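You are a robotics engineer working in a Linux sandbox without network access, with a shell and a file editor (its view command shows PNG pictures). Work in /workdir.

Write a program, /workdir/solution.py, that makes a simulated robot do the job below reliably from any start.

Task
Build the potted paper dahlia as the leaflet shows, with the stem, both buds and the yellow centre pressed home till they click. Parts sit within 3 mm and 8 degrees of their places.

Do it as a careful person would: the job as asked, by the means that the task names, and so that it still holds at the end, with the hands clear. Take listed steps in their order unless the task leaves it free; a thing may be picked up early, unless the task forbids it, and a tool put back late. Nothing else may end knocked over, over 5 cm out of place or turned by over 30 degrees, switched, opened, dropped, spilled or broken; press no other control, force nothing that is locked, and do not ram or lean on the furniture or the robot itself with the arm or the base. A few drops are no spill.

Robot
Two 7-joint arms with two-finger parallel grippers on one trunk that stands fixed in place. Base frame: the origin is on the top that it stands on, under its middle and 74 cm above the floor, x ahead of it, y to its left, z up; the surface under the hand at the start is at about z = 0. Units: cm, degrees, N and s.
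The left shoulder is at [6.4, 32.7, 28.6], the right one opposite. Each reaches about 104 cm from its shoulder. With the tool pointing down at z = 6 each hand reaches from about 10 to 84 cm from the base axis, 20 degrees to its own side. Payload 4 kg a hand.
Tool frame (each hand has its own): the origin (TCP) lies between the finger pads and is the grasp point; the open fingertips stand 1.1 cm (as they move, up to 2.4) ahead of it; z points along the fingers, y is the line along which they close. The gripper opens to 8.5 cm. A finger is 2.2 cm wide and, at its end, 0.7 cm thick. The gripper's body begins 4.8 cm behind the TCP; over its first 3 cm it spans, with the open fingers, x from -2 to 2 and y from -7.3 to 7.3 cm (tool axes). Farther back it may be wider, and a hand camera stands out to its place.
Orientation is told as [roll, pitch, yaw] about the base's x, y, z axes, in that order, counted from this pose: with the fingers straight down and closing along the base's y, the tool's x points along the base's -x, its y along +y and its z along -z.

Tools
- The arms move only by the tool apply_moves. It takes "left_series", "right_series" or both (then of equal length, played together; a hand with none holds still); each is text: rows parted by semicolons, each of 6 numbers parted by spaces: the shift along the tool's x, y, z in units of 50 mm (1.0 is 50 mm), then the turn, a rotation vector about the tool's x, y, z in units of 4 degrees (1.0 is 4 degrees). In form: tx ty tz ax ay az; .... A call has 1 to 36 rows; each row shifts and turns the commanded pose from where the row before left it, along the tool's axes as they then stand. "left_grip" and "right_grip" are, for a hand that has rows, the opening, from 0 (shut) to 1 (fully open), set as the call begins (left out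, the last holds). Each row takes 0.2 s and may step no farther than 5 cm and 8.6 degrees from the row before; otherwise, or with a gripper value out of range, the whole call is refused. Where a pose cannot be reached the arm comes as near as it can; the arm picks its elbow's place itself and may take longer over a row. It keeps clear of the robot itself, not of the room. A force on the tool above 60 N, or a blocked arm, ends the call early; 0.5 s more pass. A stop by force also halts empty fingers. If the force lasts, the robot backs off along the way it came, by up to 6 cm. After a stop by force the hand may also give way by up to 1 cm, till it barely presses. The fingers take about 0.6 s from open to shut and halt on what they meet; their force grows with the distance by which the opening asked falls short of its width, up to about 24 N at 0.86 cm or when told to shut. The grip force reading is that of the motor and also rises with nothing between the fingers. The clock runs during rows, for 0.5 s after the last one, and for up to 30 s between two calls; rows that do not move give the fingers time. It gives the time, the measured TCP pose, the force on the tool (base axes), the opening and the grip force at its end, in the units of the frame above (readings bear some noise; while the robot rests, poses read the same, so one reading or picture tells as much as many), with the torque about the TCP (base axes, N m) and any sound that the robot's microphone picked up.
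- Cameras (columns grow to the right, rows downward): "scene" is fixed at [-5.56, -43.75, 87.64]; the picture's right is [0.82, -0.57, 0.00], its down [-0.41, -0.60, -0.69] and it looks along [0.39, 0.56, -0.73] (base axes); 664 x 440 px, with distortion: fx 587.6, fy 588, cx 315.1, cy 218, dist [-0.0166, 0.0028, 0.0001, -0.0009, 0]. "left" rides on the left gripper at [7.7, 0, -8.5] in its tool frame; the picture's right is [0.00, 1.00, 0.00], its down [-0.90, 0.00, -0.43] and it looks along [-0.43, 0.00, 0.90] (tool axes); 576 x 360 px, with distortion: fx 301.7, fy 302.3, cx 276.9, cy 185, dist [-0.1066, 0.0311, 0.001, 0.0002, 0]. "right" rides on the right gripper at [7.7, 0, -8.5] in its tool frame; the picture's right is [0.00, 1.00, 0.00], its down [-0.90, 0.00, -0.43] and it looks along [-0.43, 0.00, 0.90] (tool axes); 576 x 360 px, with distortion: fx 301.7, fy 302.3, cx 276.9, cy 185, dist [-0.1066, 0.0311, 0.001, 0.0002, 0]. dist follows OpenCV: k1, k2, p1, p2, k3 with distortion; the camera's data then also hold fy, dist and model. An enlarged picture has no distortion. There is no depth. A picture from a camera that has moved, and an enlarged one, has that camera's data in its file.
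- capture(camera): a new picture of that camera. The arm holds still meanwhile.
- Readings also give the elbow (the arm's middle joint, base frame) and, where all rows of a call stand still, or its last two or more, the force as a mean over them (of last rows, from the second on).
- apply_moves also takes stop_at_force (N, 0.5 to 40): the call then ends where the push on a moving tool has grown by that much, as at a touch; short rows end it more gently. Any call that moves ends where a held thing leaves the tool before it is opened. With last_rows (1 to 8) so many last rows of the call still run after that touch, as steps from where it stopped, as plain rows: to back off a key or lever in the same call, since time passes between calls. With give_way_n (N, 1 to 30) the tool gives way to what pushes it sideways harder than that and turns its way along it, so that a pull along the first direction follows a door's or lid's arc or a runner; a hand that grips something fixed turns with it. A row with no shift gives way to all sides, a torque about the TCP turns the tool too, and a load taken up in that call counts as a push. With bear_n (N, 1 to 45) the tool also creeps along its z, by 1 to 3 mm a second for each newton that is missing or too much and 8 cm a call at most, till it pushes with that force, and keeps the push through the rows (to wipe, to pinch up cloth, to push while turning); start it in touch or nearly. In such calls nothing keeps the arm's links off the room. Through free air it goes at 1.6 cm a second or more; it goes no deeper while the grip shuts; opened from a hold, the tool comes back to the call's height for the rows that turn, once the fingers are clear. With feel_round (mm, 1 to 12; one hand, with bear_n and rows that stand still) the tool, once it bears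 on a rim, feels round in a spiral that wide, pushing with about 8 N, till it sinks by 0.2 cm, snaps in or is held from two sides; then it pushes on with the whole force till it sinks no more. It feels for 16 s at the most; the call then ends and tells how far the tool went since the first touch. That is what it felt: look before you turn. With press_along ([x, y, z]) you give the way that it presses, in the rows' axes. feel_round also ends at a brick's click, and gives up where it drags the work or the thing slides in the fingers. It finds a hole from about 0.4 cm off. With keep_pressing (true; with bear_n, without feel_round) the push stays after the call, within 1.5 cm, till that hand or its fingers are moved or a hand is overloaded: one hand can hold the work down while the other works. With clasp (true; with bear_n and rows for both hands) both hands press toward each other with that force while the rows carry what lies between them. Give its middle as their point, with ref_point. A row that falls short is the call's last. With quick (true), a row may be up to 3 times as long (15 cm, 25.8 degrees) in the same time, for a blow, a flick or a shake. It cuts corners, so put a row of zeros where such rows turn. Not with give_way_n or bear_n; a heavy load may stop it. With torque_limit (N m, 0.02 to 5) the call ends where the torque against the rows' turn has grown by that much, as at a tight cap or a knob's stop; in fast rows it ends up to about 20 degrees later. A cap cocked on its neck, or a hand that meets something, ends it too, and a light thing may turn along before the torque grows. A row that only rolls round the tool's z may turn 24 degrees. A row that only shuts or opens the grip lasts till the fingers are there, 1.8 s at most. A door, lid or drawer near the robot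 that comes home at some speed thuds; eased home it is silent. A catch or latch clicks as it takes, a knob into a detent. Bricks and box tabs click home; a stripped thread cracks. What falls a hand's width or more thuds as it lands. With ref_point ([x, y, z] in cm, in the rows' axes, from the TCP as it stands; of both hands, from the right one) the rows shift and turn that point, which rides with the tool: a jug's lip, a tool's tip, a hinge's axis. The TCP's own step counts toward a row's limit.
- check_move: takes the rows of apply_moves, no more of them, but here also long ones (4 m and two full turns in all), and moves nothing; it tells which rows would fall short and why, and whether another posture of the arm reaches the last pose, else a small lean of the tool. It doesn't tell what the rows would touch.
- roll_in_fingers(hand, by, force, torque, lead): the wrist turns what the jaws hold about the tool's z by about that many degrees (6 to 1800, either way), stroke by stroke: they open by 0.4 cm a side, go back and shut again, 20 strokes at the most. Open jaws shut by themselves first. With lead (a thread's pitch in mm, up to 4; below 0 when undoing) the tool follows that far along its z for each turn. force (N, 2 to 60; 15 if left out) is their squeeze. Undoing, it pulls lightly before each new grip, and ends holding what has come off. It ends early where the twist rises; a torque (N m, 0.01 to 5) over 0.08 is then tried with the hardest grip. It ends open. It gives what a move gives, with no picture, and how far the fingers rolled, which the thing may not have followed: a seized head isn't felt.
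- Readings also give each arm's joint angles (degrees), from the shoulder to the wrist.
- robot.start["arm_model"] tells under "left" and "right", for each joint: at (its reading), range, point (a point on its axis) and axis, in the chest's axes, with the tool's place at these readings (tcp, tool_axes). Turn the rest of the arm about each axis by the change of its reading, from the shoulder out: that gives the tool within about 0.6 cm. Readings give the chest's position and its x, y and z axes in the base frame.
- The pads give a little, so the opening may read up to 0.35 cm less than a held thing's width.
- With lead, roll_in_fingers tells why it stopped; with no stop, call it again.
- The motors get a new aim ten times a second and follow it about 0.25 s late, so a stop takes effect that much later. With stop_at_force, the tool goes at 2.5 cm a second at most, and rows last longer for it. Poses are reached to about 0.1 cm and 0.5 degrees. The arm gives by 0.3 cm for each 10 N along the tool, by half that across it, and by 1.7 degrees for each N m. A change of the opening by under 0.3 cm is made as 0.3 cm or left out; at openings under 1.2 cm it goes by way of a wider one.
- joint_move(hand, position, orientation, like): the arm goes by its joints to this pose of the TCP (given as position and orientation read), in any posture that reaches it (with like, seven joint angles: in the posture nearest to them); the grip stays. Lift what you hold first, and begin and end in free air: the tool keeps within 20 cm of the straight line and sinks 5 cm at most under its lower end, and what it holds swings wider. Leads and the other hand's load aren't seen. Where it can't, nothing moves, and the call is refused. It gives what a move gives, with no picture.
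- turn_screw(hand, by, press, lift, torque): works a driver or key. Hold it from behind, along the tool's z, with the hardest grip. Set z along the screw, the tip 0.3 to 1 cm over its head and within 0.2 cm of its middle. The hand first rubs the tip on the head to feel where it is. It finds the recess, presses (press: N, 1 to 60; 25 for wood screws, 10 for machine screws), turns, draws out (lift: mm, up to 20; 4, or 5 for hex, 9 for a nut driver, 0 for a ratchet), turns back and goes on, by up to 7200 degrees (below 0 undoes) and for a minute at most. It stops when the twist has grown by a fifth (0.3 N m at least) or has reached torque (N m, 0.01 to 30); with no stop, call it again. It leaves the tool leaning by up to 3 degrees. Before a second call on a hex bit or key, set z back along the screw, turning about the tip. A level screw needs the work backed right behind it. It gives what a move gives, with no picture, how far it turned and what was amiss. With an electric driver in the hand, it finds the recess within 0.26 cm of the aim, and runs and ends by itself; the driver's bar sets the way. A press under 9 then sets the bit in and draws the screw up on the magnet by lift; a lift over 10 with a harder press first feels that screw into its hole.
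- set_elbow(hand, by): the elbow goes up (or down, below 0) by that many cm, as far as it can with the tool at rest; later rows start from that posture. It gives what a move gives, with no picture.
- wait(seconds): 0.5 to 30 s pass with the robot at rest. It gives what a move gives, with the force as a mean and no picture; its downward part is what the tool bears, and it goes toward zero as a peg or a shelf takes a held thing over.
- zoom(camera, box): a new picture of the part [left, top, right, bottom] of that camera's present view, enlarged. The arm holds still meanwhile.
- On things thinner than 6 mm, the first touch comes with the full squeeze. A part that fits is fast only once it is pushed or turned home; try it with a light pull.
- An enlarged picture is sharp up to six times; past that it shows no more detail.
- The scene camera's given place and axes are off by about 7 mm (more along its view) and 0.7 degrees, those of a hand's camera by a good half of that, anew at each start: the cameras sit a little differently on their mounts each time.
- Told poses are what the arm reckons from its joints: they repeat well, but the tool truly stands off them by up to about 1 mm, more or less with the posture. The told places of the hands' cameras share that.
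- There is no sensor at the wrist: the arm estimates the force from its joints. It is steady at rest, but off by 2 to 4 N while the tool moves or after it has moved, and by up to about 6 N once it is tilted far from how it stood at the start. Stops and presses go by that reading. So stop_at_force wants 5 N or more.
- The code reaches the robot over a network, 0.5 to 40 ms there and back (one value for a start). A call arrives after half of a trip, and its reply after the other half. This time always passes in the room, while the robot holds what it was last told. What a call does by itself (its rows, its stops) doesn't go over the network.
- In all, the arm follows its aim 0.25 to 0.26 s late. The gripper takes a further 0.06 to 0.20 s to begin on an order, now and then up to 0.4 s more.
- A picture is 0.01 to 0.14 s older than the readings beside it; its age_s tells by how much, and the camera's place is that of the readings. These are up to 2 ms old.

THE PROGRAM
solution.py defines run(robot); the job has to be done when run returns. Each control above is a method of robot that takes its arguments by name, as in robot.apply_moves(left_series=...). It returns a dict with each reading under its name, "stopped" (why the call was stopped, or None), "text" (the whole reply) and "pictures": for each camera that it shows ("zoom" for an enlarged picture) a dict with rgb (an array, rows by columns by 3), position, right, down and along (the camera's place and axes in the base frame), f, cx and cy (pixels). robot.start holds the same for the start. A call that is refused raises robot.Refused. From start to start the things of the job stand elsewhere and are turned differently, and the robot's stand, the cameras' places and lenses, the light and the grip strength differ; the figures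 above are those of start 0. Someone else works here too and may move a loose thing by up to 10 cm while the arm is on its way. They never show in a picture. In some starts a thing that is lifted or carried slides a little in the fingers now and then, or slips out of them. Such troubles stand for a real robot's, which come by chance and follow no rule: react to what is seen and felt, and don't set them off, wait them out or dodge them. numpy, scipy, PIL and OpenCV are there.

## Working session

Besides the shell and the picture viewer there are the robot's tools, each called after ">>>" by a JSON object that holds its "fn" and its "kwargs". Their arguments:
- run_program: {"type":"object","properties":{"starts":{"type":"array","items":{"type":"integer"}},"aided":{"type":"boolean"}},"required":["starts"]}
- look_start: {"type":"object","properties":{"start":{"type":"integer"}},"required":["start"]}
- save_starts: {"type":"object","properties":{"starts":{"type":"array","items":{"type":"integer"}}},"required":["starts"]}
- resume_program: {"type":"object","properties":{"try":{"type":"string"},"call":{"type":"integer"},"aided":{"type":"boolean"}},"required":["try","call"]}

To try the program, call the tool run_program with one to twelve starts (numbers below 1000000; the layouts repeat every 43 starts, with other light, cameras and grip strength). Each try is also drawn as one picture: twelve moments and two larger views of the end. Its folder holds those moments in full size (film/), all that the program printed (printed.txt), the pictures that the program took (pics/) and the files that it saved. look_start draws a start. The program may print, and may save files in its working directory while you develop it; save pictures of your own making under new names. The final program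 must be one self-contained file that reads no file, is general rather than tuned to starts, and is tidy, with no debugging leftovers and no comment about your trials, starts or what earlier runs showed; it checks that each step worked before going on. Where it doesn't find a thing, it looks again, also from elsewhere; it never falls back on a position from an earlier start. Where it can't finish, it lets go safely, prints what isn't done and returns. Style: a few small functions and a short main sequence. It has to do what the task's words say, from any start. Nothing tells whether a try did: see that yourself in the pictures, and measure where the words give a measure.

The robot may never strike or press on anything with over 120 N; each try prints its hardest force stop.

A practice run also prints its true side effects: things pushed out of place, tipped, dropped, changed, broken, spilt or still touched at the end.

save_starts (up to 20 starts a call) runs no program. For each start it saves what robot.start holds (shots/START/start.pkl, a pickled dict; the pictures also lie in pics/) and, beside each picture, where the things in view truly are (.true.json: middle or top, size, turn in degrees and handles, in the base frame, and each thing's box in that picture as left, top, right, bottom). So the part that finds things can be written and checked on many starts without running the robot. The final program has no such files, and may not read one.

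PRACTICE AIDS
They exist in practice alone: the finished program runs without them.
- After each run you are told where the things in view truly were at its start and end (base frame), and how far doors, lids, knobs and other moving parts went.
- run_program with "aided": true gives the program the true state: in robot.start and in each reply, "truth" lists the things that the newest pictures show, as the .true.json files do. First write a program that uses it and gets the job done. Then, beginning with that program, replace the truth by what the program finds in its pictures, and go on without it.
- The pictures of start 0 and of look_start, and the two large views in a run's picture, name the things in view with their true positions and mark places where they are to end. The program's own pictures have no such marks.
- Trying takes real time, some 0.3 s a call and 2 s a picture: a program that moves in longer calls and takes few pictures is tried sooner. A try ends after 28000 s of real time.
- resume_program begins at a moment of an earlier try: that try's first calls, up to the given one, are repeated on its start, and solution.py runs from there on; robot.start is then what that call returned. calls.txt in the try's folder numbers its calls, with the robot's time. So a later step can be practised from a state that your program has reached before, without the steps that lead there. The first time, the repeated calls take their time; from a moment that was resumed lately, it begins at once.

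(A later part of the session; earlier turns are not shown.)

```bash
cd /workdir && cat mk.sh && wc -l src/*.py dbg.py && cat src/a_model.py src/b_plan.py
```

```text
#!/bin/bash
cd /workdir; cat src/a_model.py src/b_plan.py src/d_edges.py src/e_find.py src/c_hand.py src/f_bench.py src/g_steps.py > clean.py
if [ "$1" = final ]; then cp clean.py solution.py; else cat clean.py dbg.py > solution.py; fi
python3 -c "import solution" && (python3 -m pyflakes clean.py 2>/dev/null; wc -l clean.py)
   81 src/a_model.py
  163 src/b_plan.py
  139 src/c_hand.py
  188 src/d_edges.py
   73 src/e_find.py
  122 src/f_bench.py
  220 src/g_steps.py
   73 dbg.py
 1059 total
"""Builds the potted paper dahlia: stem, two buds, four rings and the centre, in the leaflet's order.

Lengths are in cm, angles in degrees, forces in N; places are in the robot's base frame.
"""
from collections import namedtuple
from dataclasses import dataclass
from typing import NamedTuple

import cv2
import numpy as np
from scipy.spatial.transform import Rotation

UP = np.array([0.0, 0.0, 1.0])


class Pose(NamedTuple):
    """Of a round part: the middle of its lower end, and the way to its top."""
    foot: np.ndarray
    axis: np.ndarray

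    def at(self, heights):
        return self.foot + np.multiply.outer(heights, self.axis)

    def lies(self):
        return abs(self.axis[2]) < 0.7


class Trouble(Exception):
    """A step did not work out."""


@dataclass(frozen=True)
class Kind:
    """A kind of part: its size, the height of its foot when home, and how the fingers take it."""
    name: str
    length: float
    radius: float
    seat: float
    hold: float     # this point of its axis ...
    at: tuple       # ... goes to this point of the tool
    width: float    # its width there
    opening: float
    leans: tuple    # angles between the tool and its axis, the best first


SLIGHT = (0, 6, -6, 12, -12, 18, -18, 24, -24)
STEM = Kind("stem", 15.8, 0.9, 5.4, 12.3, (0, 0, 0), 0.6, 4.0, (0, 8, -8, 16, -16))
BUD = Kind("bud", 6.3, 1.25, 5.7, 5.25, (0, 0, 1.7), 2.4, 3.6, (-65, -55, -75, 55, 65, -45, 45))
LEAF = Kind("leaf ring", 1.3, 8.2, 14.5, 1.3, (0, 0, 1.65), 1.8, 2.4, SLIGHT)
LARGE = Kind("large ring", 2.7, 7.4, 15.8, 1.4, (0, 0, 1.75), 1.8, 2.4, SLIGHT)
MEDIUM = Kind("medium ring", 3.2, 5.3, 17.2, 1.4, (0, 0, 1.95), 1.8, 2.3, SLIGHT)
SMALL = Kind("small ring", 3.2, 2.6, 18.6, 1.4, (0, 0, 1.9), 4.5, 6.2, SLIGHT + (32, -32, 40, -40))
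CENTRE = Kind("centre", 2.8, 1.1, 20.0, 2.2, (-0.5, 0, 1.75), 2.2, 3.4, (-70, -78, -62))
POT = Kind("pot", 7.5, 5.65, 0, 0, (), 0, 0, ())
ORDER = (STEM, BUD, BUD, LEAF, LARGE, MEDIUM, SMALL, CENTRE)
RINGS = (LEAF, LARGE, MEDIUM, SMALL)
SOCKET_PITCH = 3.0
DOWEL_TOP = STEM.seat + STEM.length


def unit(v):
    return v / np.linalg.norm(v, axis=-1, keepdims=True)


def turn(axis, degrees):
    """Rotation matrices about one axis."""
    angles = np.radians(np.asarray(degrees, float))
    return Rotation.from_rotvec(angles.reshape(-1, 1) * axis).as_matrix().reshape(angles.shape + (3, 3))


def swing(a, b):
    """The shortest rotation that takes direction a to direction b."""
    normal = np.cross(a, b)
    size = np.linalg.norm(normal)
    return turn(normal / max(size, 1e-9), np.degrees(np.arctan2(size, a @ b)))


def angle(a, b):
    return np.degrees(np.arccos(np.clip(a @ b, -1, 1)))


# ---------------------------------------------------------------- choosing a hand and a posture

X, Y = np.eye(3)[:2]
UPPER_ARM, FOREARM, WRIST = 42.08, 31.44, 30.95
JOINT_LOW = np.array([-175, -126, -175, 8, -175, 5, -175])
JOINT_HIGH = np.array([175, 126, 175, 145, 175, 117, 175])
SWIVELS = np.arange(-45.0, 46, 15)
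CRUISE = 39.0  # height of the tool on long ways
PARK = np.array([22.0, 58.0, 40.0])
# Balls (x, y, z, radius) that cover the gripper's body, its camera and the wrist, in the tool's axes.
HAND_BALLS = np.array([[0, 0, -6.6, 2.2], [0, 4.6, -6, 2.2], [0, -4.6, -6, 2.2], [0, 0, -11, 4.2],
                       [7.2, 0, -10, 2.8], [5.3, 3, -14.5, 2.8], [5.3, -3, -14.5, 2.8], [-3.5, 0, -10, 2.7],
                       [0, 0, -16, 4.6], [0, 0, -21, 4.6], [0, 0, -26, 4.8], [0, 0, -31, 5.2]])
# Obstacles are posts, that is upright cylinders (x, y, radius, bottom, top). These are the mast and the pedestals.
ROBOT_POSTS = [(0, 0, 4.5, 0, 12), (-7, 0, 5, 0, 70), (6, 33, 4.8, 0, 35), (6, -33, 4.8, 0, 35)]
TABLE_POST = (0, 0, 500, -50, 0)
Visit = namedtuple("Visit", "cost side path axes joints")  # the path runs from cruising height down to the pose


def shoulder(side):
    return np.array([6.0, 33.0 * side, 28.58])


def arm_postures(side, position, axes, swivel):
    """Joint angles for poses of the tool and a swivel of the elbow, and the elbow's place."""
    w = position - WRIST * axes[..., 2] - shoulder(side)
    bend = np.arccos(np.clip(((w ** 2).sum(-1) - UPPER_ARM ** 2 - FOREARM ** 2) / (2 * UPPER_ARM * FOREARM), -1, 1))
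    roll = np.radians(swivel) * side + 0 * bend
    out, on = FOREARM * np.sin(bend), UPPER_ARM + FOREARM * np.cos(bend)
    reach = np.sqrt(np.maximum(w[..., 0] ** 2 + w[..., 1] ** 2 - (out * np.sin(roll)) ** 2, 0))
    pitch = np.degrees(np.arctan2(reach, w[..., 2]) - np.arctan2(out * np.cos(roll), on))
    yaw = np.degrees(np.arctan2(w[..., 1], w[..., 0]) - np.arctan2(out * np.sin(roll), reach))
    roll, bend = np.degrees(roll), np.where(reach > 10, np.degrees(bend), 0)
    upper = turn(UP, yaw) @ turn(Y, pitch)
    m = np.swapaxes(upper @ turn(UP, roll) @ turn(Y, bend), -1, -2) @ axes @ np.diag([-1.0, -1.0, 1.0])
    wrist = np.degrees([side * np.arctan2(m[..., 1, 2], m[..., 0, 2]), np.arccos(np.clip(m[..., 2, 2], -1, 1)),
                        side * np.arctan2(m[..., 2, 1], -m[..., 2, 0])])
    return np.stack([-side * yaw, pitch, side * roll, bend, *wrist], -1), shoulder(side) + UPPER_ARM * upper[..., 2]


def fingertip(gap):
    """How far the fingertips stand ahead of the tool's origin."""
    return np.sqrt(5.715 ** 2 - (gap / 2 - 0.5) ** 2) - 3.33


def finger_balls(gap):
    """Balls that cover both fingers at this opening."""
    one = np.array([[0.7, 0.35, -0.4, 0.4], [-0.7, 0.35, -0.4, 0.4], [0, 0.6, -2.0, 0.9], [0, 1.2, -3.7, 1.3],
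                    [0, 2.0, -5.5, 1.8]]) + [0, gap / 2, fingertip(gap), 0]
    return np.r_[one, one * [1, -1, 1, 1]]


def load_balls(kind, held):
    """Balls that cover a held part."""
    if kind in RINGS:
        rim = turn(held.axis, np.arange(0, 360, 30)) @ unit(np.cross(held.axis, X))
        return np.c_[held.foot + held.axis + rim * (kind.radius - 1), np.full(12, 0.7)]
    return np.c_[held.foot + np.linspace(0.5, kind.length - 1, 4)[:, None] * held.axis, np.full(4, 0.7)]


def clearance(centres, radii, posts):
    """The free room round each ball."""
    x, y, radius, bottom, top = np.array(posts, np.float32).T
    centres = centres.astype(np.float32)[..., None]
    across = np.hypot(centres[..., 0, :] - x, centres[..., 1, :] - y) - radius
    along = np.maximum(bottom - centres[..., 2, :], centres[..., 2, :] - top)
    outside = np.hypot(np.maximum(across, 0), np.maximum(along, 0))
    return (outside + np.minimum(np.maximum(across, along), 0)).min(-1) - radii


def ways_down(side, position, axes, way, height):
    """Paths from cruising height down to poses of the tool: along `way`, but kept within easy reach higher up."""
    low = position[:, 2:]
    rises = np.linspace(np.maximum(height - low, 11), 10 + 0 * low, 4)
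    upper = position + way / way[..., 2:] * rises
    wrist = upper - WRIST * axes[..., 2] - shoulder(side)
    reach, rise = np.linalg.norm(wrist[..., :2], axis=-1, keepdims=True), np.minimum(wrist[..., 2:], 55)
    easy = np.clip(reach, np.linspace(27, 0, 4)[:, None, None], np.sqrt(69.0 ** 2 - rise ** 2) - np.maximum(rise - 38, 0))
    upper[:3] += (wrist * [1, 1, 0] * (easy / reach - 1))[:3]
    return np.stack([*upper, position + 4 * way, position], 1)


def best_visit(side, paths, axes, gap, posts, load=None):
    """The path that keeps the joints farthest from their limits and the hand farthest from the obstacles."""
    joints, elbow = arm_postures(side, paths[:, None], axes[:, None, None], SWIVELS[:, None])
    margin = np.minimum(joints - JOINT_LOW, JOINT_HIGH - joints).min((-1, -2))
    twist = np.abs(np.diff(joints, axis=-2)).max((-1, -2))

    def placed(balls):
        return paths[:, :, None] + np.einsum("nij,kj->nki", axes, balls[:, :3])[:, None], balls[:, 3]

    other_arm = [(6, -33 * side, 6.5, 28, 75), (PARK[0], -PARK[1] * side, 11, 35, 80)]
    posts = [TABLE_POST] + ROBOT_POSTS + other_arm + posts
    centres, radii = placed(HAND_BALLS)
    own_arm = shoulder(side) + (elbow - shoulder(side))[..., None, :] * np.linspace(0.15, 0.75, 4)[:, None]
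    room = np.linalg.norm(centres[:, None, :, 3:, None] - own_arm[..., None, :, :], axis=-1) - radii[3:, None] - 5
    room = np.minimum(room.min((-1, -2, -3)), clearance(centres, radii, posts).min((-1, -2))[:, None])
    tight = clearance(*placed(finger_balls(gap)), posts).min((-1, -2))
    if load is not None:
        tight = np.minimum(tight, clearance(*placed(load), posts)[:, :-1].min((-1, -2)) / 2)
    cost = (np.maximum(22 - margin, 0) ** 2 / 60 + np.abs(SWIVELS) / 30 + np.maximum(twist - 30, 0) / 5
            + np.maximum(3 - room, 0) ** 2 + 20 * np.maximum(0.3 - tight, 0)[:, None])
    cost[(margin < 3) | (room < 0.3) | (tight < -0.1)[:, None]] = np.inf
    i, j = np.unravel_index(cost.argmin(), cost.shape)
    return Visit(cost[i, j], side, paths[i], axes[i], joints[i, j, 0])


def held_pose(kind, lean):
    """How a part lies in the tool's axes when it is taken at this lean."""
    axis = -turn(Y, lean) @ UP
    return Pose(np.array(kind.at) - kind.hold * axis, axis)


def plan_visit(side, kind, held, pose, posts, on_table):
    """The best way, of all round the part's axis, for one hand to have a part, held so, at a pose."""
    flat = unit(np.cross(UP if pose.lies() else X, pose.axis))
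    across = unit(Y - held.axis * held.axis[1])
    first = np.c_[pose.axis, flat, np.cross(pose.axis, flat)] @ [held.axis, across, np.cross(held.axis, across)]
    axes = turn(pose.axis, [0, -10, 10, 180, 170, 190] if pose.lies() else np.arange(0, 360, 15)) @ first
    ways = np.tile(UP, (len(axes), 1))
    if on_table and pose.lies():
        axes = axes[axes[:, 2, 2].argsort()[:3]]
        axes, ways = np.r_[axes, axes], np.r_[unit(0.2 * UP - axes[..., 2]), ways[:3]]
    paths = ways_down(side, pose.foot - axes @ held.foot, axes, ways, CRUISE + 6 * (kind is STEM))
    return best_visit(side, paths, axes, kind.opening, posts, load_balls(kind, held))


def plan_grasps(kind, pose, posts, leans):
    """Every way to take a part from the table, as (cost, how it is then held, visit)."""
    for side in (1, -1):
        for rank, lean in enumerate(leans):
            held = held_pose(kind, lean)
            visit = plan_visit(side, kind, held, pose, posts, on_table=True)
            if np.isfinite(visit.cost):
                yield visit.cost + (abs(lean) / 4 if leans[0] == 0 else rank), held, visit


def plan_transfer(kind, grasps, goals, posts, on_table=False):
    """Of these grasps, the best (cost, how it is held, visit) with which the same hand can bring the part to a goal."""
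    best = (np.inf, None, None)
    for cost, held, visit in sorted(grasps, key=lambda grasp: grasp[0]):
        if cost < best[0]:
            cost += min(plan_visit(visit.side, kind, held, goal, posts, on_table).cost for goal in goals)
            best = min(best, (cost, held, visit), key=lambda plan: plan[0])
    return best


def part_posts(kind, pose):
    if pose.lies():
        return [(x, y, kind.radius, 0, z + kind.radius) for x, y, z in pose.at(np.arange(0.8, kind.length, 1.3))]
    return [(*pose.foot[:2], kind.radius, *sorted(pose.at([0, kind.length])[:, 2]))]


def block_posts(centre, along):
    return [(*(centre + s * along)[:2], 2.3, 0, 2.8) for s in np.linspace(-7.3, 7.3, 9)]


def leaflet_posts(middle, back):
    """The leaflet stands on an edge with this middle and leans back."""
    return [(*(middle + s * np.cross(UP, back) + depth * back)[:2], 1.8, 0, min(2 * depth - 1, 26.5))
            for depth in (1.8, 4, 6.5, 9, 11.5, 14) for s in np.linspace(-19.8, 19.8, 15)]
```

```bash
cd /workdir && cat src/d_edges.py src/e_find.py
```

```text
# ---------------------------------------------------------------- fitting shapes to the edges in pictures

RANDOM = np.random.default_rng(0)
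OPPONENT = np.array([[0.33, 0.34, 0.33], [1.2, -1.2, 0], [0.4, 0.4, -0.8]], np.float32)  # brightness, red, yellow
TINTS = np.array([[1, -1, 0], [0, 1, -1], [0.33, 0.34, 0.33]], np.float32)  # red, yellow, brightness
Colour = namedtuple("Colour", "red yellow spread darkest", defaults=[-9])  # in logarithms, counted from the wood's


class View:
    """An enlarged picture, so one without distortion, with its camera's place and the tint of the wood in it."""

    def __init__(self, picture, eye, axes, wood):
        self.eye, self.axes, self.wood = eye, axes, wood
        self.focus, self.middle = picture["f"], np.array([picture["cx"], picture["cy"]])
        self.rgb = picture["rgb"].astype(np.float32)
        self.colours = np.log(self.rgb + 20) @ OPPONENT.T
        self.tints = np.log(cv2.GaussianBlur(self.rgb, None, 0.7) + 8) @ TINTS.T
        self.slopes = {}

    def mask(self, colour):
        red, yellow, light = np.moveaxis(self.tints - self.wood, -1, 0)
        like = (np.hypot(red - colour.red, yellow - colour.yellow) < colour.spread) & (light > colour.darkest)
        return like.astype(np.float32)

    def pixels(self, points):
        ahead = (points - self.eye) @ self.axes
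        return self.middle + self.focus * ahead[..., :2] / np.maximum(ahead[..., 2:], 0.1)

    def shows(self, pixels):
        """Whether pixels lie in the picture and clear of the open fingers."""
        across, down = np.moveaxis(pixels - self.middle, -1, 0) / self.focus
        return ((pixels > 1) & (pixels + 2 < self.rgb.shape[1::-1])).all(-1) & ((down < 0.16) | (abs(across) < 0.36))

    def sample(self, image, pixels):
        flat = np.resize(pixels.astype(np.float32), (pixels.size // 2048 + 1, 1024, 2))
        values = cv2.remap(image, flat, None, cv2.INTER_LINEAR).reshape((-1,) + image.shape[2:])
        return values[:pixels.size // 2].reshape(pixels.shape[:-1] + image.shape[2:])

    def edginess(self, points, tangents, blur):
        """From 0 to 1: how clear an edge runs through each point along its tangent."""
        if blur not in self.slopes:
            smooth = cv2.GaussianBlur(self.colours, None, blur) * (2.5 * blur / 8)
            du, dv = cv2.Sobel(smooth, -1, 1, 0), cv2.Sobel(smooth, -1, 0, 1)
            self.slopes[blur] = np.dstack([(du * du).sum(2), (du * dv).sum(2), (dv * dv).sum(2)])
        pixels = self.pixels(points)
        u, v = np.moveaxis(unit(self.pixels(points + 0.01 * tangents) - pixels + 1e-9), -1, 0)
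        uu, uv, vv = np.moveaxis(self.sample(self.slopes[blur], pixels), -1, 0)
        across = np.maximum(uu * v * v - 2 * uv * u * v + vv * u * u, 0)
        step = np.maximum(np.sqrt(across) - 0.7 * np.sqrt(np.maximum(uu + vv - across, 0)), 0)
        return step / (step + 0.25)


def freedoms(shifts=(), turns=()):
    """The shifts and turns (vectors, each of a likely size) by which a shape may be off, as rows of six."""
    return np.array([np.r_[v, 0, 0, 0] for v in shifts] + [np.r_[0, 0, 0, v] for v in turns])


def fit(views, edges, pivot, free, rounds=18, count=400):
    """Moves a shape till it lies on the edges in the views; `edges(eye)` gives its visible points and tangents.

    Draws trial motions round the best so far, ever closer. Returns the turn about the pivot, the shift and how well
    the edges match, from 0 to 1.
    """
    mean, spread = np.zeros(len(free)), np.eye(len(free))
    for i in range(rounds):
        trials = np.r_[[mean], RANDOM.multivariate_normal(mean, spread, count * (1 + 3 * (i == 0)))]
        motions = trials @ free
        shifts, turns = motions[:, None, :3], Rotation.from_rotvec(motions[:, 3:], degrees=True).as_matrix()
        match = np.zeros(len(trials))
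        for view in views:
            points, tangents = edges(pivot + (view.eye - pivot - shifts[0, 0]) @ turns[0])
            points, tangents = pivot + shifts + (points - pivot) @ turns.swapaxes(1, 2), tangents @ turns.swapaxes(1, 2)
            scatter = np.median(view.pixels(points[:40]).std(0).max(-1)) if points.size else 1
            blur = min((1.2, 2, 3, 4.5), key=lambda b: abs(b - scatter / 3))
            match += view.edginess(points, tangents, blur).sum(1) / max(points.shape[1], 10) / len(views)
        best = trials[np.argsort(0.004 * (trials ** 2).sum(1) - match)[:count // 16]]
        spread = 0.75 * np.atleast_2d(np.cov(best.T)) + 0.25 * spread
        mean = best.mean(0)
    return turns[0], shifts[0, 0], match[0]


def straight_edges(lines, count=12):
    """Points and tangents along lines given by their ends."""
    starts, ends = np.moveaxis(np.array(lines, float), 1, 0)
    points = np.linspace(starts, ends, count)
    return points.reshape(-1, 3), np.broadcast_to(unit(ends - starts), points.shape).reshape(-1, 3)


# A round shape: its profile as (height, radius), the stretches of height whose flanks are smooth, and its sharp rims.
Shape = namedtuple("Shape", "profile flanks rims")


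def hub(top):
    return Shape([(0, 0.9), (top, 0.9)], [(top - 0.4, top)], [(top, 0.9), (top, 0.325), (top, 0.325)])


def dowel(seat):
    """What stands out of the stack of hubs, with the heights counted from the table."""
    return Shape([(0, 0.9), (seat - 0.09, 0.9), (seat - 0.08, 0.3), (DOWEL_TOP - 0.3, 0.3), (DOWEL_TOP, 0.1)],
                 [(seat, DOWEL_TOP)], [(seat - 0.09, 0.9), (DOWEL_TOP - 0.3, 0.3)])


SOCKET = Shape([(0, 0.62), (POT.length, 0.62)], [], [(POT.length, 0.62), (POT.length, 0.33)])
SHAPES = {
    STEM: Shape([(0, 0.12), (0.3, 0.3), (2.09, 0.3), (2.1, 0.68), (2.5, 0.68), (2.9, 0.48), (8.2, 0.48), (8.9, 0.9),
                 (9.09, 0.9), (9.1, 0.3), (15.5, 0.3), (15.8, 0.12)],
                [(0, 2), (2.9, 8.2), (9.2, 15.8)], [(0.3, 0.3), (2.1, 0.68), (9.09, 0.9), (9.1, 0.3), (15.5, 0.3)]),
    BUD: Shape([(0, 0.08), (0.3, 0.3), (1.79, 0.3), (1.8, 0.55), (2.1, 0.55), (2.45, 0.35), (3.45, 0.35), (4.2, 0.68),
                (4.6, 1.0), (5.5, 1.1), (6.3, 0.5)], [(0, 1.8), (1.8, 4.2)], [(1.8, 0.55), (4.2, 0.68)]),
    CENTRE: Shape([(0, 0.9), (1.4, 0.9), (2.2, 1.1), (2.55, 0.7), (2.8, 0.1)], [(0, 1.4), (1.4, 2.8)],
                  [(0, 0.9), (2.2, 1.1)]),
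    LEAF: hub(1.21), LARGE: hub(1.31), MEDIUM: hub(1.31), SMALL: hub(1.31)}


def round_edges(shape, pose, eye):
    """Points and tangents of the edges that a round shape shows to an eye."""
    heights, radii = np.array(shape.profile).T
    away = pose.foot - eye
    depth = away @ pose.axis
    back = unit(away - depth * pose.axis)
    frame = np.array([back, np.cross(pose.axis, back), pose.axis])
    points, tangents = [np.zeros((0, 3))], [np.zeros((0, 3))]
    for low, high in shape.flanks:
        s = np.linspace(low + 0.03, high - 0.03, int(4 + 9 * (high - low) ** 0.6))
        r = np.interp(s, heights, radii)
        slope = (np.interp(s + 0.02, heights, radii) - r) / 0.02
        cos = (slope * (depth + s) - r) / (away @ back)
        for sin in np.sqrt(np.maximum(1 - cos ** 2, 0)) * [[1], [-1]]:
            points.append(np.c_[r * cos, r * sin, s][abs(cos) < 1])
            tangents.append(np.c_[slope * cos, slope * sin, 1 + 0 * s][abs(cos) < 1])
    for s, r in shape.rims:
        a = np.linspace(0, 2 * np.pi, int(20 + 30 * r ** 0.5), endpoint=False)
        points.append(np.c_[r * np.cos(a), r * np.sin(a), s + 0 * a])
        tangents.append(np.c_[-np.sin(a), np.cos(a), 0 * a])
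    points, tangents = np.concatenate(points), np.concatenate(tangents)
    sight = points + np.geomspace(0.12, 14, 30)[:, None, None] * unit(-frame @ away - points)
    hidden = np.hypot(sight[..., 0], sight[..., 1]) < np.interp(sight[..., 2], heights, radii, 0, 0) - 0.015
    return pose.foot + points[~hidden.any(0)] @ frame, tangents[~hidden.any(0)] @ frame


def fit_round(views, shape, pose, pivot, free):
    """The pose of a round shape that matches the views best, and how well."""
    turned, shift, match = fit(views, lambda eye: round_edges(shape, pose, eye), pivot, free)
    return Pose(pivot + shift + turned @ (pose.foot - pivot), turned @ pose.axis), match


def level_circles(middles, radius, count=24):
    spokes = turn(UP, np.linspace(0, 360, count, endpoint=False)) @ X
    return np.concatenate([m + radius * spokes for m in middles]), np.tile(np.cross(UP, spokes), (len(middles), 1))


def fit_level(view, parts, pivot, slack, yaws):
    """Fits level edges, given round a pivot, starting from each of the yaws; gives the pivot, the turn and the match."""
    fits = []
    for first in turn(UP, yaws):
        points, tangents = (np.concatenate(part) @ first.T for part in zip(*parts))
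        free = freedoms([slack * X, slack * Y], [min(30 * slack, 12) * UP])
        turned, shift, match = fit([view], lambda eye: (pivot + points, tangents), pivot, free)
        fits.append((pivot + shift, turned @ first, match))
    return max(fits, key=lambda found: found[2])


def fit_pot(view, middle, slack, yaws):
    """The pot's middle on the table, the direction of its row of sockets, and how well they match the view."""
    sockets = np.outer([0, -1, 1], SOCKET_PITCH * X)
    parts = level_circles(sockets, 0.33), level_circles(sockets, 0.62), level_circles(sockets[:1], 5.15, 40)
    top, turned, match = fit_level(view, parts, middle + POT.length * UP, slack, yaws)
    return top * (1, 1, 0), turned @ X, match


def fit_block(view, middle):
    """The direction of the drilled block, from the outline of its top and its spare holes."""
    corners = np.array([(9.2, 2.2, 0), (-9.2, 2.2, 0), (-9.2, -2.2, 0), (9.2, -2.2, 0)])
    parts = straight_edges(np.stack([corners, np.roll(corners, 1, 0)], 1)), level_circles([7 * X, -7 * X], 0.36, 12)
    return fit_level(view, parts, middle * (1, 1, 0) + 2.8 * UP, 0.3, np.arange(0, 180, 20))[1] @ X


def fit_camera(view):
    """The true place and axes of a hand's camera, from its view of the open finger pads; all in the tool's axes."""
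    pad = np.array([[(-1.1, 0.03, -0.6), (-1.1, 0.03, -3.5)], [(1.1, 0.175, -0.6), (1.1, 0.175, -3.5)],
                    [(1.1, 0.69, -0.6), (1.1, 0.69, -3.5)], [(1.1, 0.2, -3.75), (1.1, 0.65, -3.75)],
                    [(-0.5, 0, -0.02), (0.5, 0, -0.02)], [(1, 0.15, -0.14), (1, 0.65, -0.14)],
                    [(-0.9, 0, -3.75), (0.9, 0, -3.75)]]) + (0, 4.26, 1.1)
    edges = straight_edges(np.r_[pad, pad * (1, -1, 1)])
    turned, shift, _ = fit([view], lambda eye: edges, np.zeros(3), freedoms(0.3 * np.eye(3), 0.4 * np.eye(3)), 24)
    return turned.T @ (view.eye - shift), turned.T @ view.axes


# ---------------------------------------------------------------- finding things by their colours

WOOD, PAPER, CLAY = Colour(0, 0, 0.24), Colour(-0.19, -0.32, 0.15, -0.3), Colour(0.22, -0.04, 0.14)
RED, ORANGE, PINK = Colour(1.15, -0.6, 0.5), Colour(0.6, 0.55, 0.4), Colour(0.32, -0.39, 0.24)
YELLOW, GREEN = Colour(0.03, 1.2, 0.55), Colour(-0.58, 0.35, 0.45)
LEAFY, MOSS = Colour(-0.7, 0.58, 0.22), Colour(-0.34, 0.13, 0.14)

# A mark is a colour, the stretch of a part's axis and the level radii round that where it shows, and its least share.
MARKS = {
    POT: [(MOSS, (7.4, 7.4), (2, 4.9), 1), (CLAY, (7.5, 7.5), (5.4, 5.4), 0.8), (WOOD, (3, 3), (8, 9), 0.5)],
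    LEAF: [(LEAFY, (0.7, 0.7), (1.5, 5), 1), (MOSS, (1.3, 1.3), (0.5, 0.7), 0.3), (WOOD, (0, 0), (8.5, 9), 0.5)],
    LARGE: [(RED, (1.2, 1.2), (1.5, 6), 1), (GREEN, (1.4, 1.4), (0.4, 0.7), 0.6), (WOOD, (1, 1), (8, 9), 0.5)],
    MEDIUM: [(ORANGE, (1.4, 1.4), (1.5, 4.5), 1), (GREEN, (1.4, 1.4), (0.4, 0.7), 0.6), (WOOD, (1, 1), (6, 7), 0.5)],
    SMALL: [(PINK, (1.5, 2.4), (1.4, 2.2), 1), (WOOD, (1.6, 1.6), (3.2, 3.6), 0.7)],
    BUD: [(ORANGE, (5.3, 5.3), (0.2, 0.8), 1), (WOOD, (0, 4), (2, 2.5), 0.6), (GREEN, (2.2, 4), (0, 0.1), 1)],
    CENTRE: [(YELLOW, (1.4, 1.4), (0.3, 0.9), 1), (WOOD, (1.4, 1.4), (2.1, 2.5), 0.7)],
    STEM: [(GREEN, (2.4, 9), (0, 0.2), 1), (WOOD, (12.5, 15.5), (0, 0), 0.8), (WOOD, (-3, 0), (0, 0), 0.4),
           (WOOD, (2, 9), (1.7, 1.7), 0.8), (WOOD, (4, 7), (3, 4), 0.8)]}
# How parts rest on the table, if not upright on it: the height of the foot and the tilt of the axis.
RESTS = {STEM: [(0.7, 0)], BUD: [(0.2, 79)], CENTRE: [(0.9, 84)]}
TABLE = np.stack(np.meshgrid(np.arange(-24, 76, 0.4), np.arange(-72, 72, 0.4), 0), -1).reshape(-1, 3)
SPIRAL = turn(UP, 137.5 * np.arange(24)) @ X


def placements(views, marks, places, yaws):
    """The scores, places and yaws at which the colours in the views agree with marks (colour, points, least share)."""
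    places, yaws = np.repeat(places, len(yaws), 0), np.tile(yaws, len(places))
    scores = np.ones(len(places))
    for colour, points, least in marks:
        points = places[:, None] + points @ turn(UP, yaws).swapaxes(1, 2)
        hits = seen = 0
        for view in views:
            pixels = view.pixels(points)
            shown = view.shows(pixels)
            hits, seen = hits + (view.sample(view.mask(colour), pixels) * shown).mean(1), seen + shown.mean(1)
        share = hits / np.maximum(seen, 0.6)
        scores = scores * np.minimum(share / least, 1 + share / 20)
        scores, places, yaws = (values[scores > 0.4] for values in (scores, places, yaws))
    return scores, places, yaws


def sightings(view, kind):
    """The rough pose of each thing in a view that has the colours of this kind of part, the likeliest first."""
    found = []
    for height, tilt in RESTS.get(kind, [(0, 0)]):
        axis = turn(Y, tilt) @ UP
        key = np.mean(MARKS[kind][0][1]) * axis
        marks = [(colour, np.outer(np.linspace(*along, 24), axis) + np.linspace(*radii, 24)[:, None] * SPIRAL - key, least)
                 for colour, along, radii, least in MARKS[kind]]
        places = placements([view], [(marks[0][0], marks[0][1][::8], 1)], TABLE + (height + key[2]) * UP, [0])[1]
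        places = placements([view], marks[:2], places, [0])[1] if kind is BUD else places
        scores, places, yaws = placements([view], marks, places, np.arange(0, 360, 10 if tilt else 360))
        while scores.any():
            best = scores.argmax()
            near = np.linalg.norm(places - places[best], axis=1) < 2.5
            middle, turned = places[near & (scores > 0.9 * scores[best])].mean(0), turn(UP, yaws[best])
            found.append((scores[best], Pose(middle - turned @ key, turned @ axis)))
            scores[near] = 0
    return [pose for score, pose in sorted(found, key=lambda sighting: -sighting[0])]


def find_leaflet(views):
    """The leaflet as posts, if it stands ahead of the robot; it is known by where its white sheet meets the wood."""
    edge, face = np.outer(np.linspace(-20.5, 20.5, 24), Y), np.array([0.45, 0, 0.89])
    ends = np.outer(np.tile([-1, 1], 6), Y)
    rim = placements(views, [(PAPER, 0 * SPIRAL[:1], 1), (WOOD, 1.5 * SPIRAL[:12], 0.6)], TABLE[TABLE[:, 0] > 20], [0])[1]
    marks = [(WOOD, edge - 0.8 * X, 0.9), (PAPER, edge + 0.7 * face, 0.9), (PAPER, edge + 9 * face, 0.5),
             (WOOD, 22.5 * ends + 1.5 * X, 0.8), (PAPER, 20.2 * ends + np.outer(np.linspace(1, 6, 12), face), 0.8)]
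    scores, places, yaws = placements(views, marks, rim, np.arange(-50, 51, 2))
    best = scores >= 0.97 * scores.max(initial=0)
    return leaflet_posts(places[best].mean(0), turn(UP, yaws[best].mean()) @ X) if scores.any() else []
```

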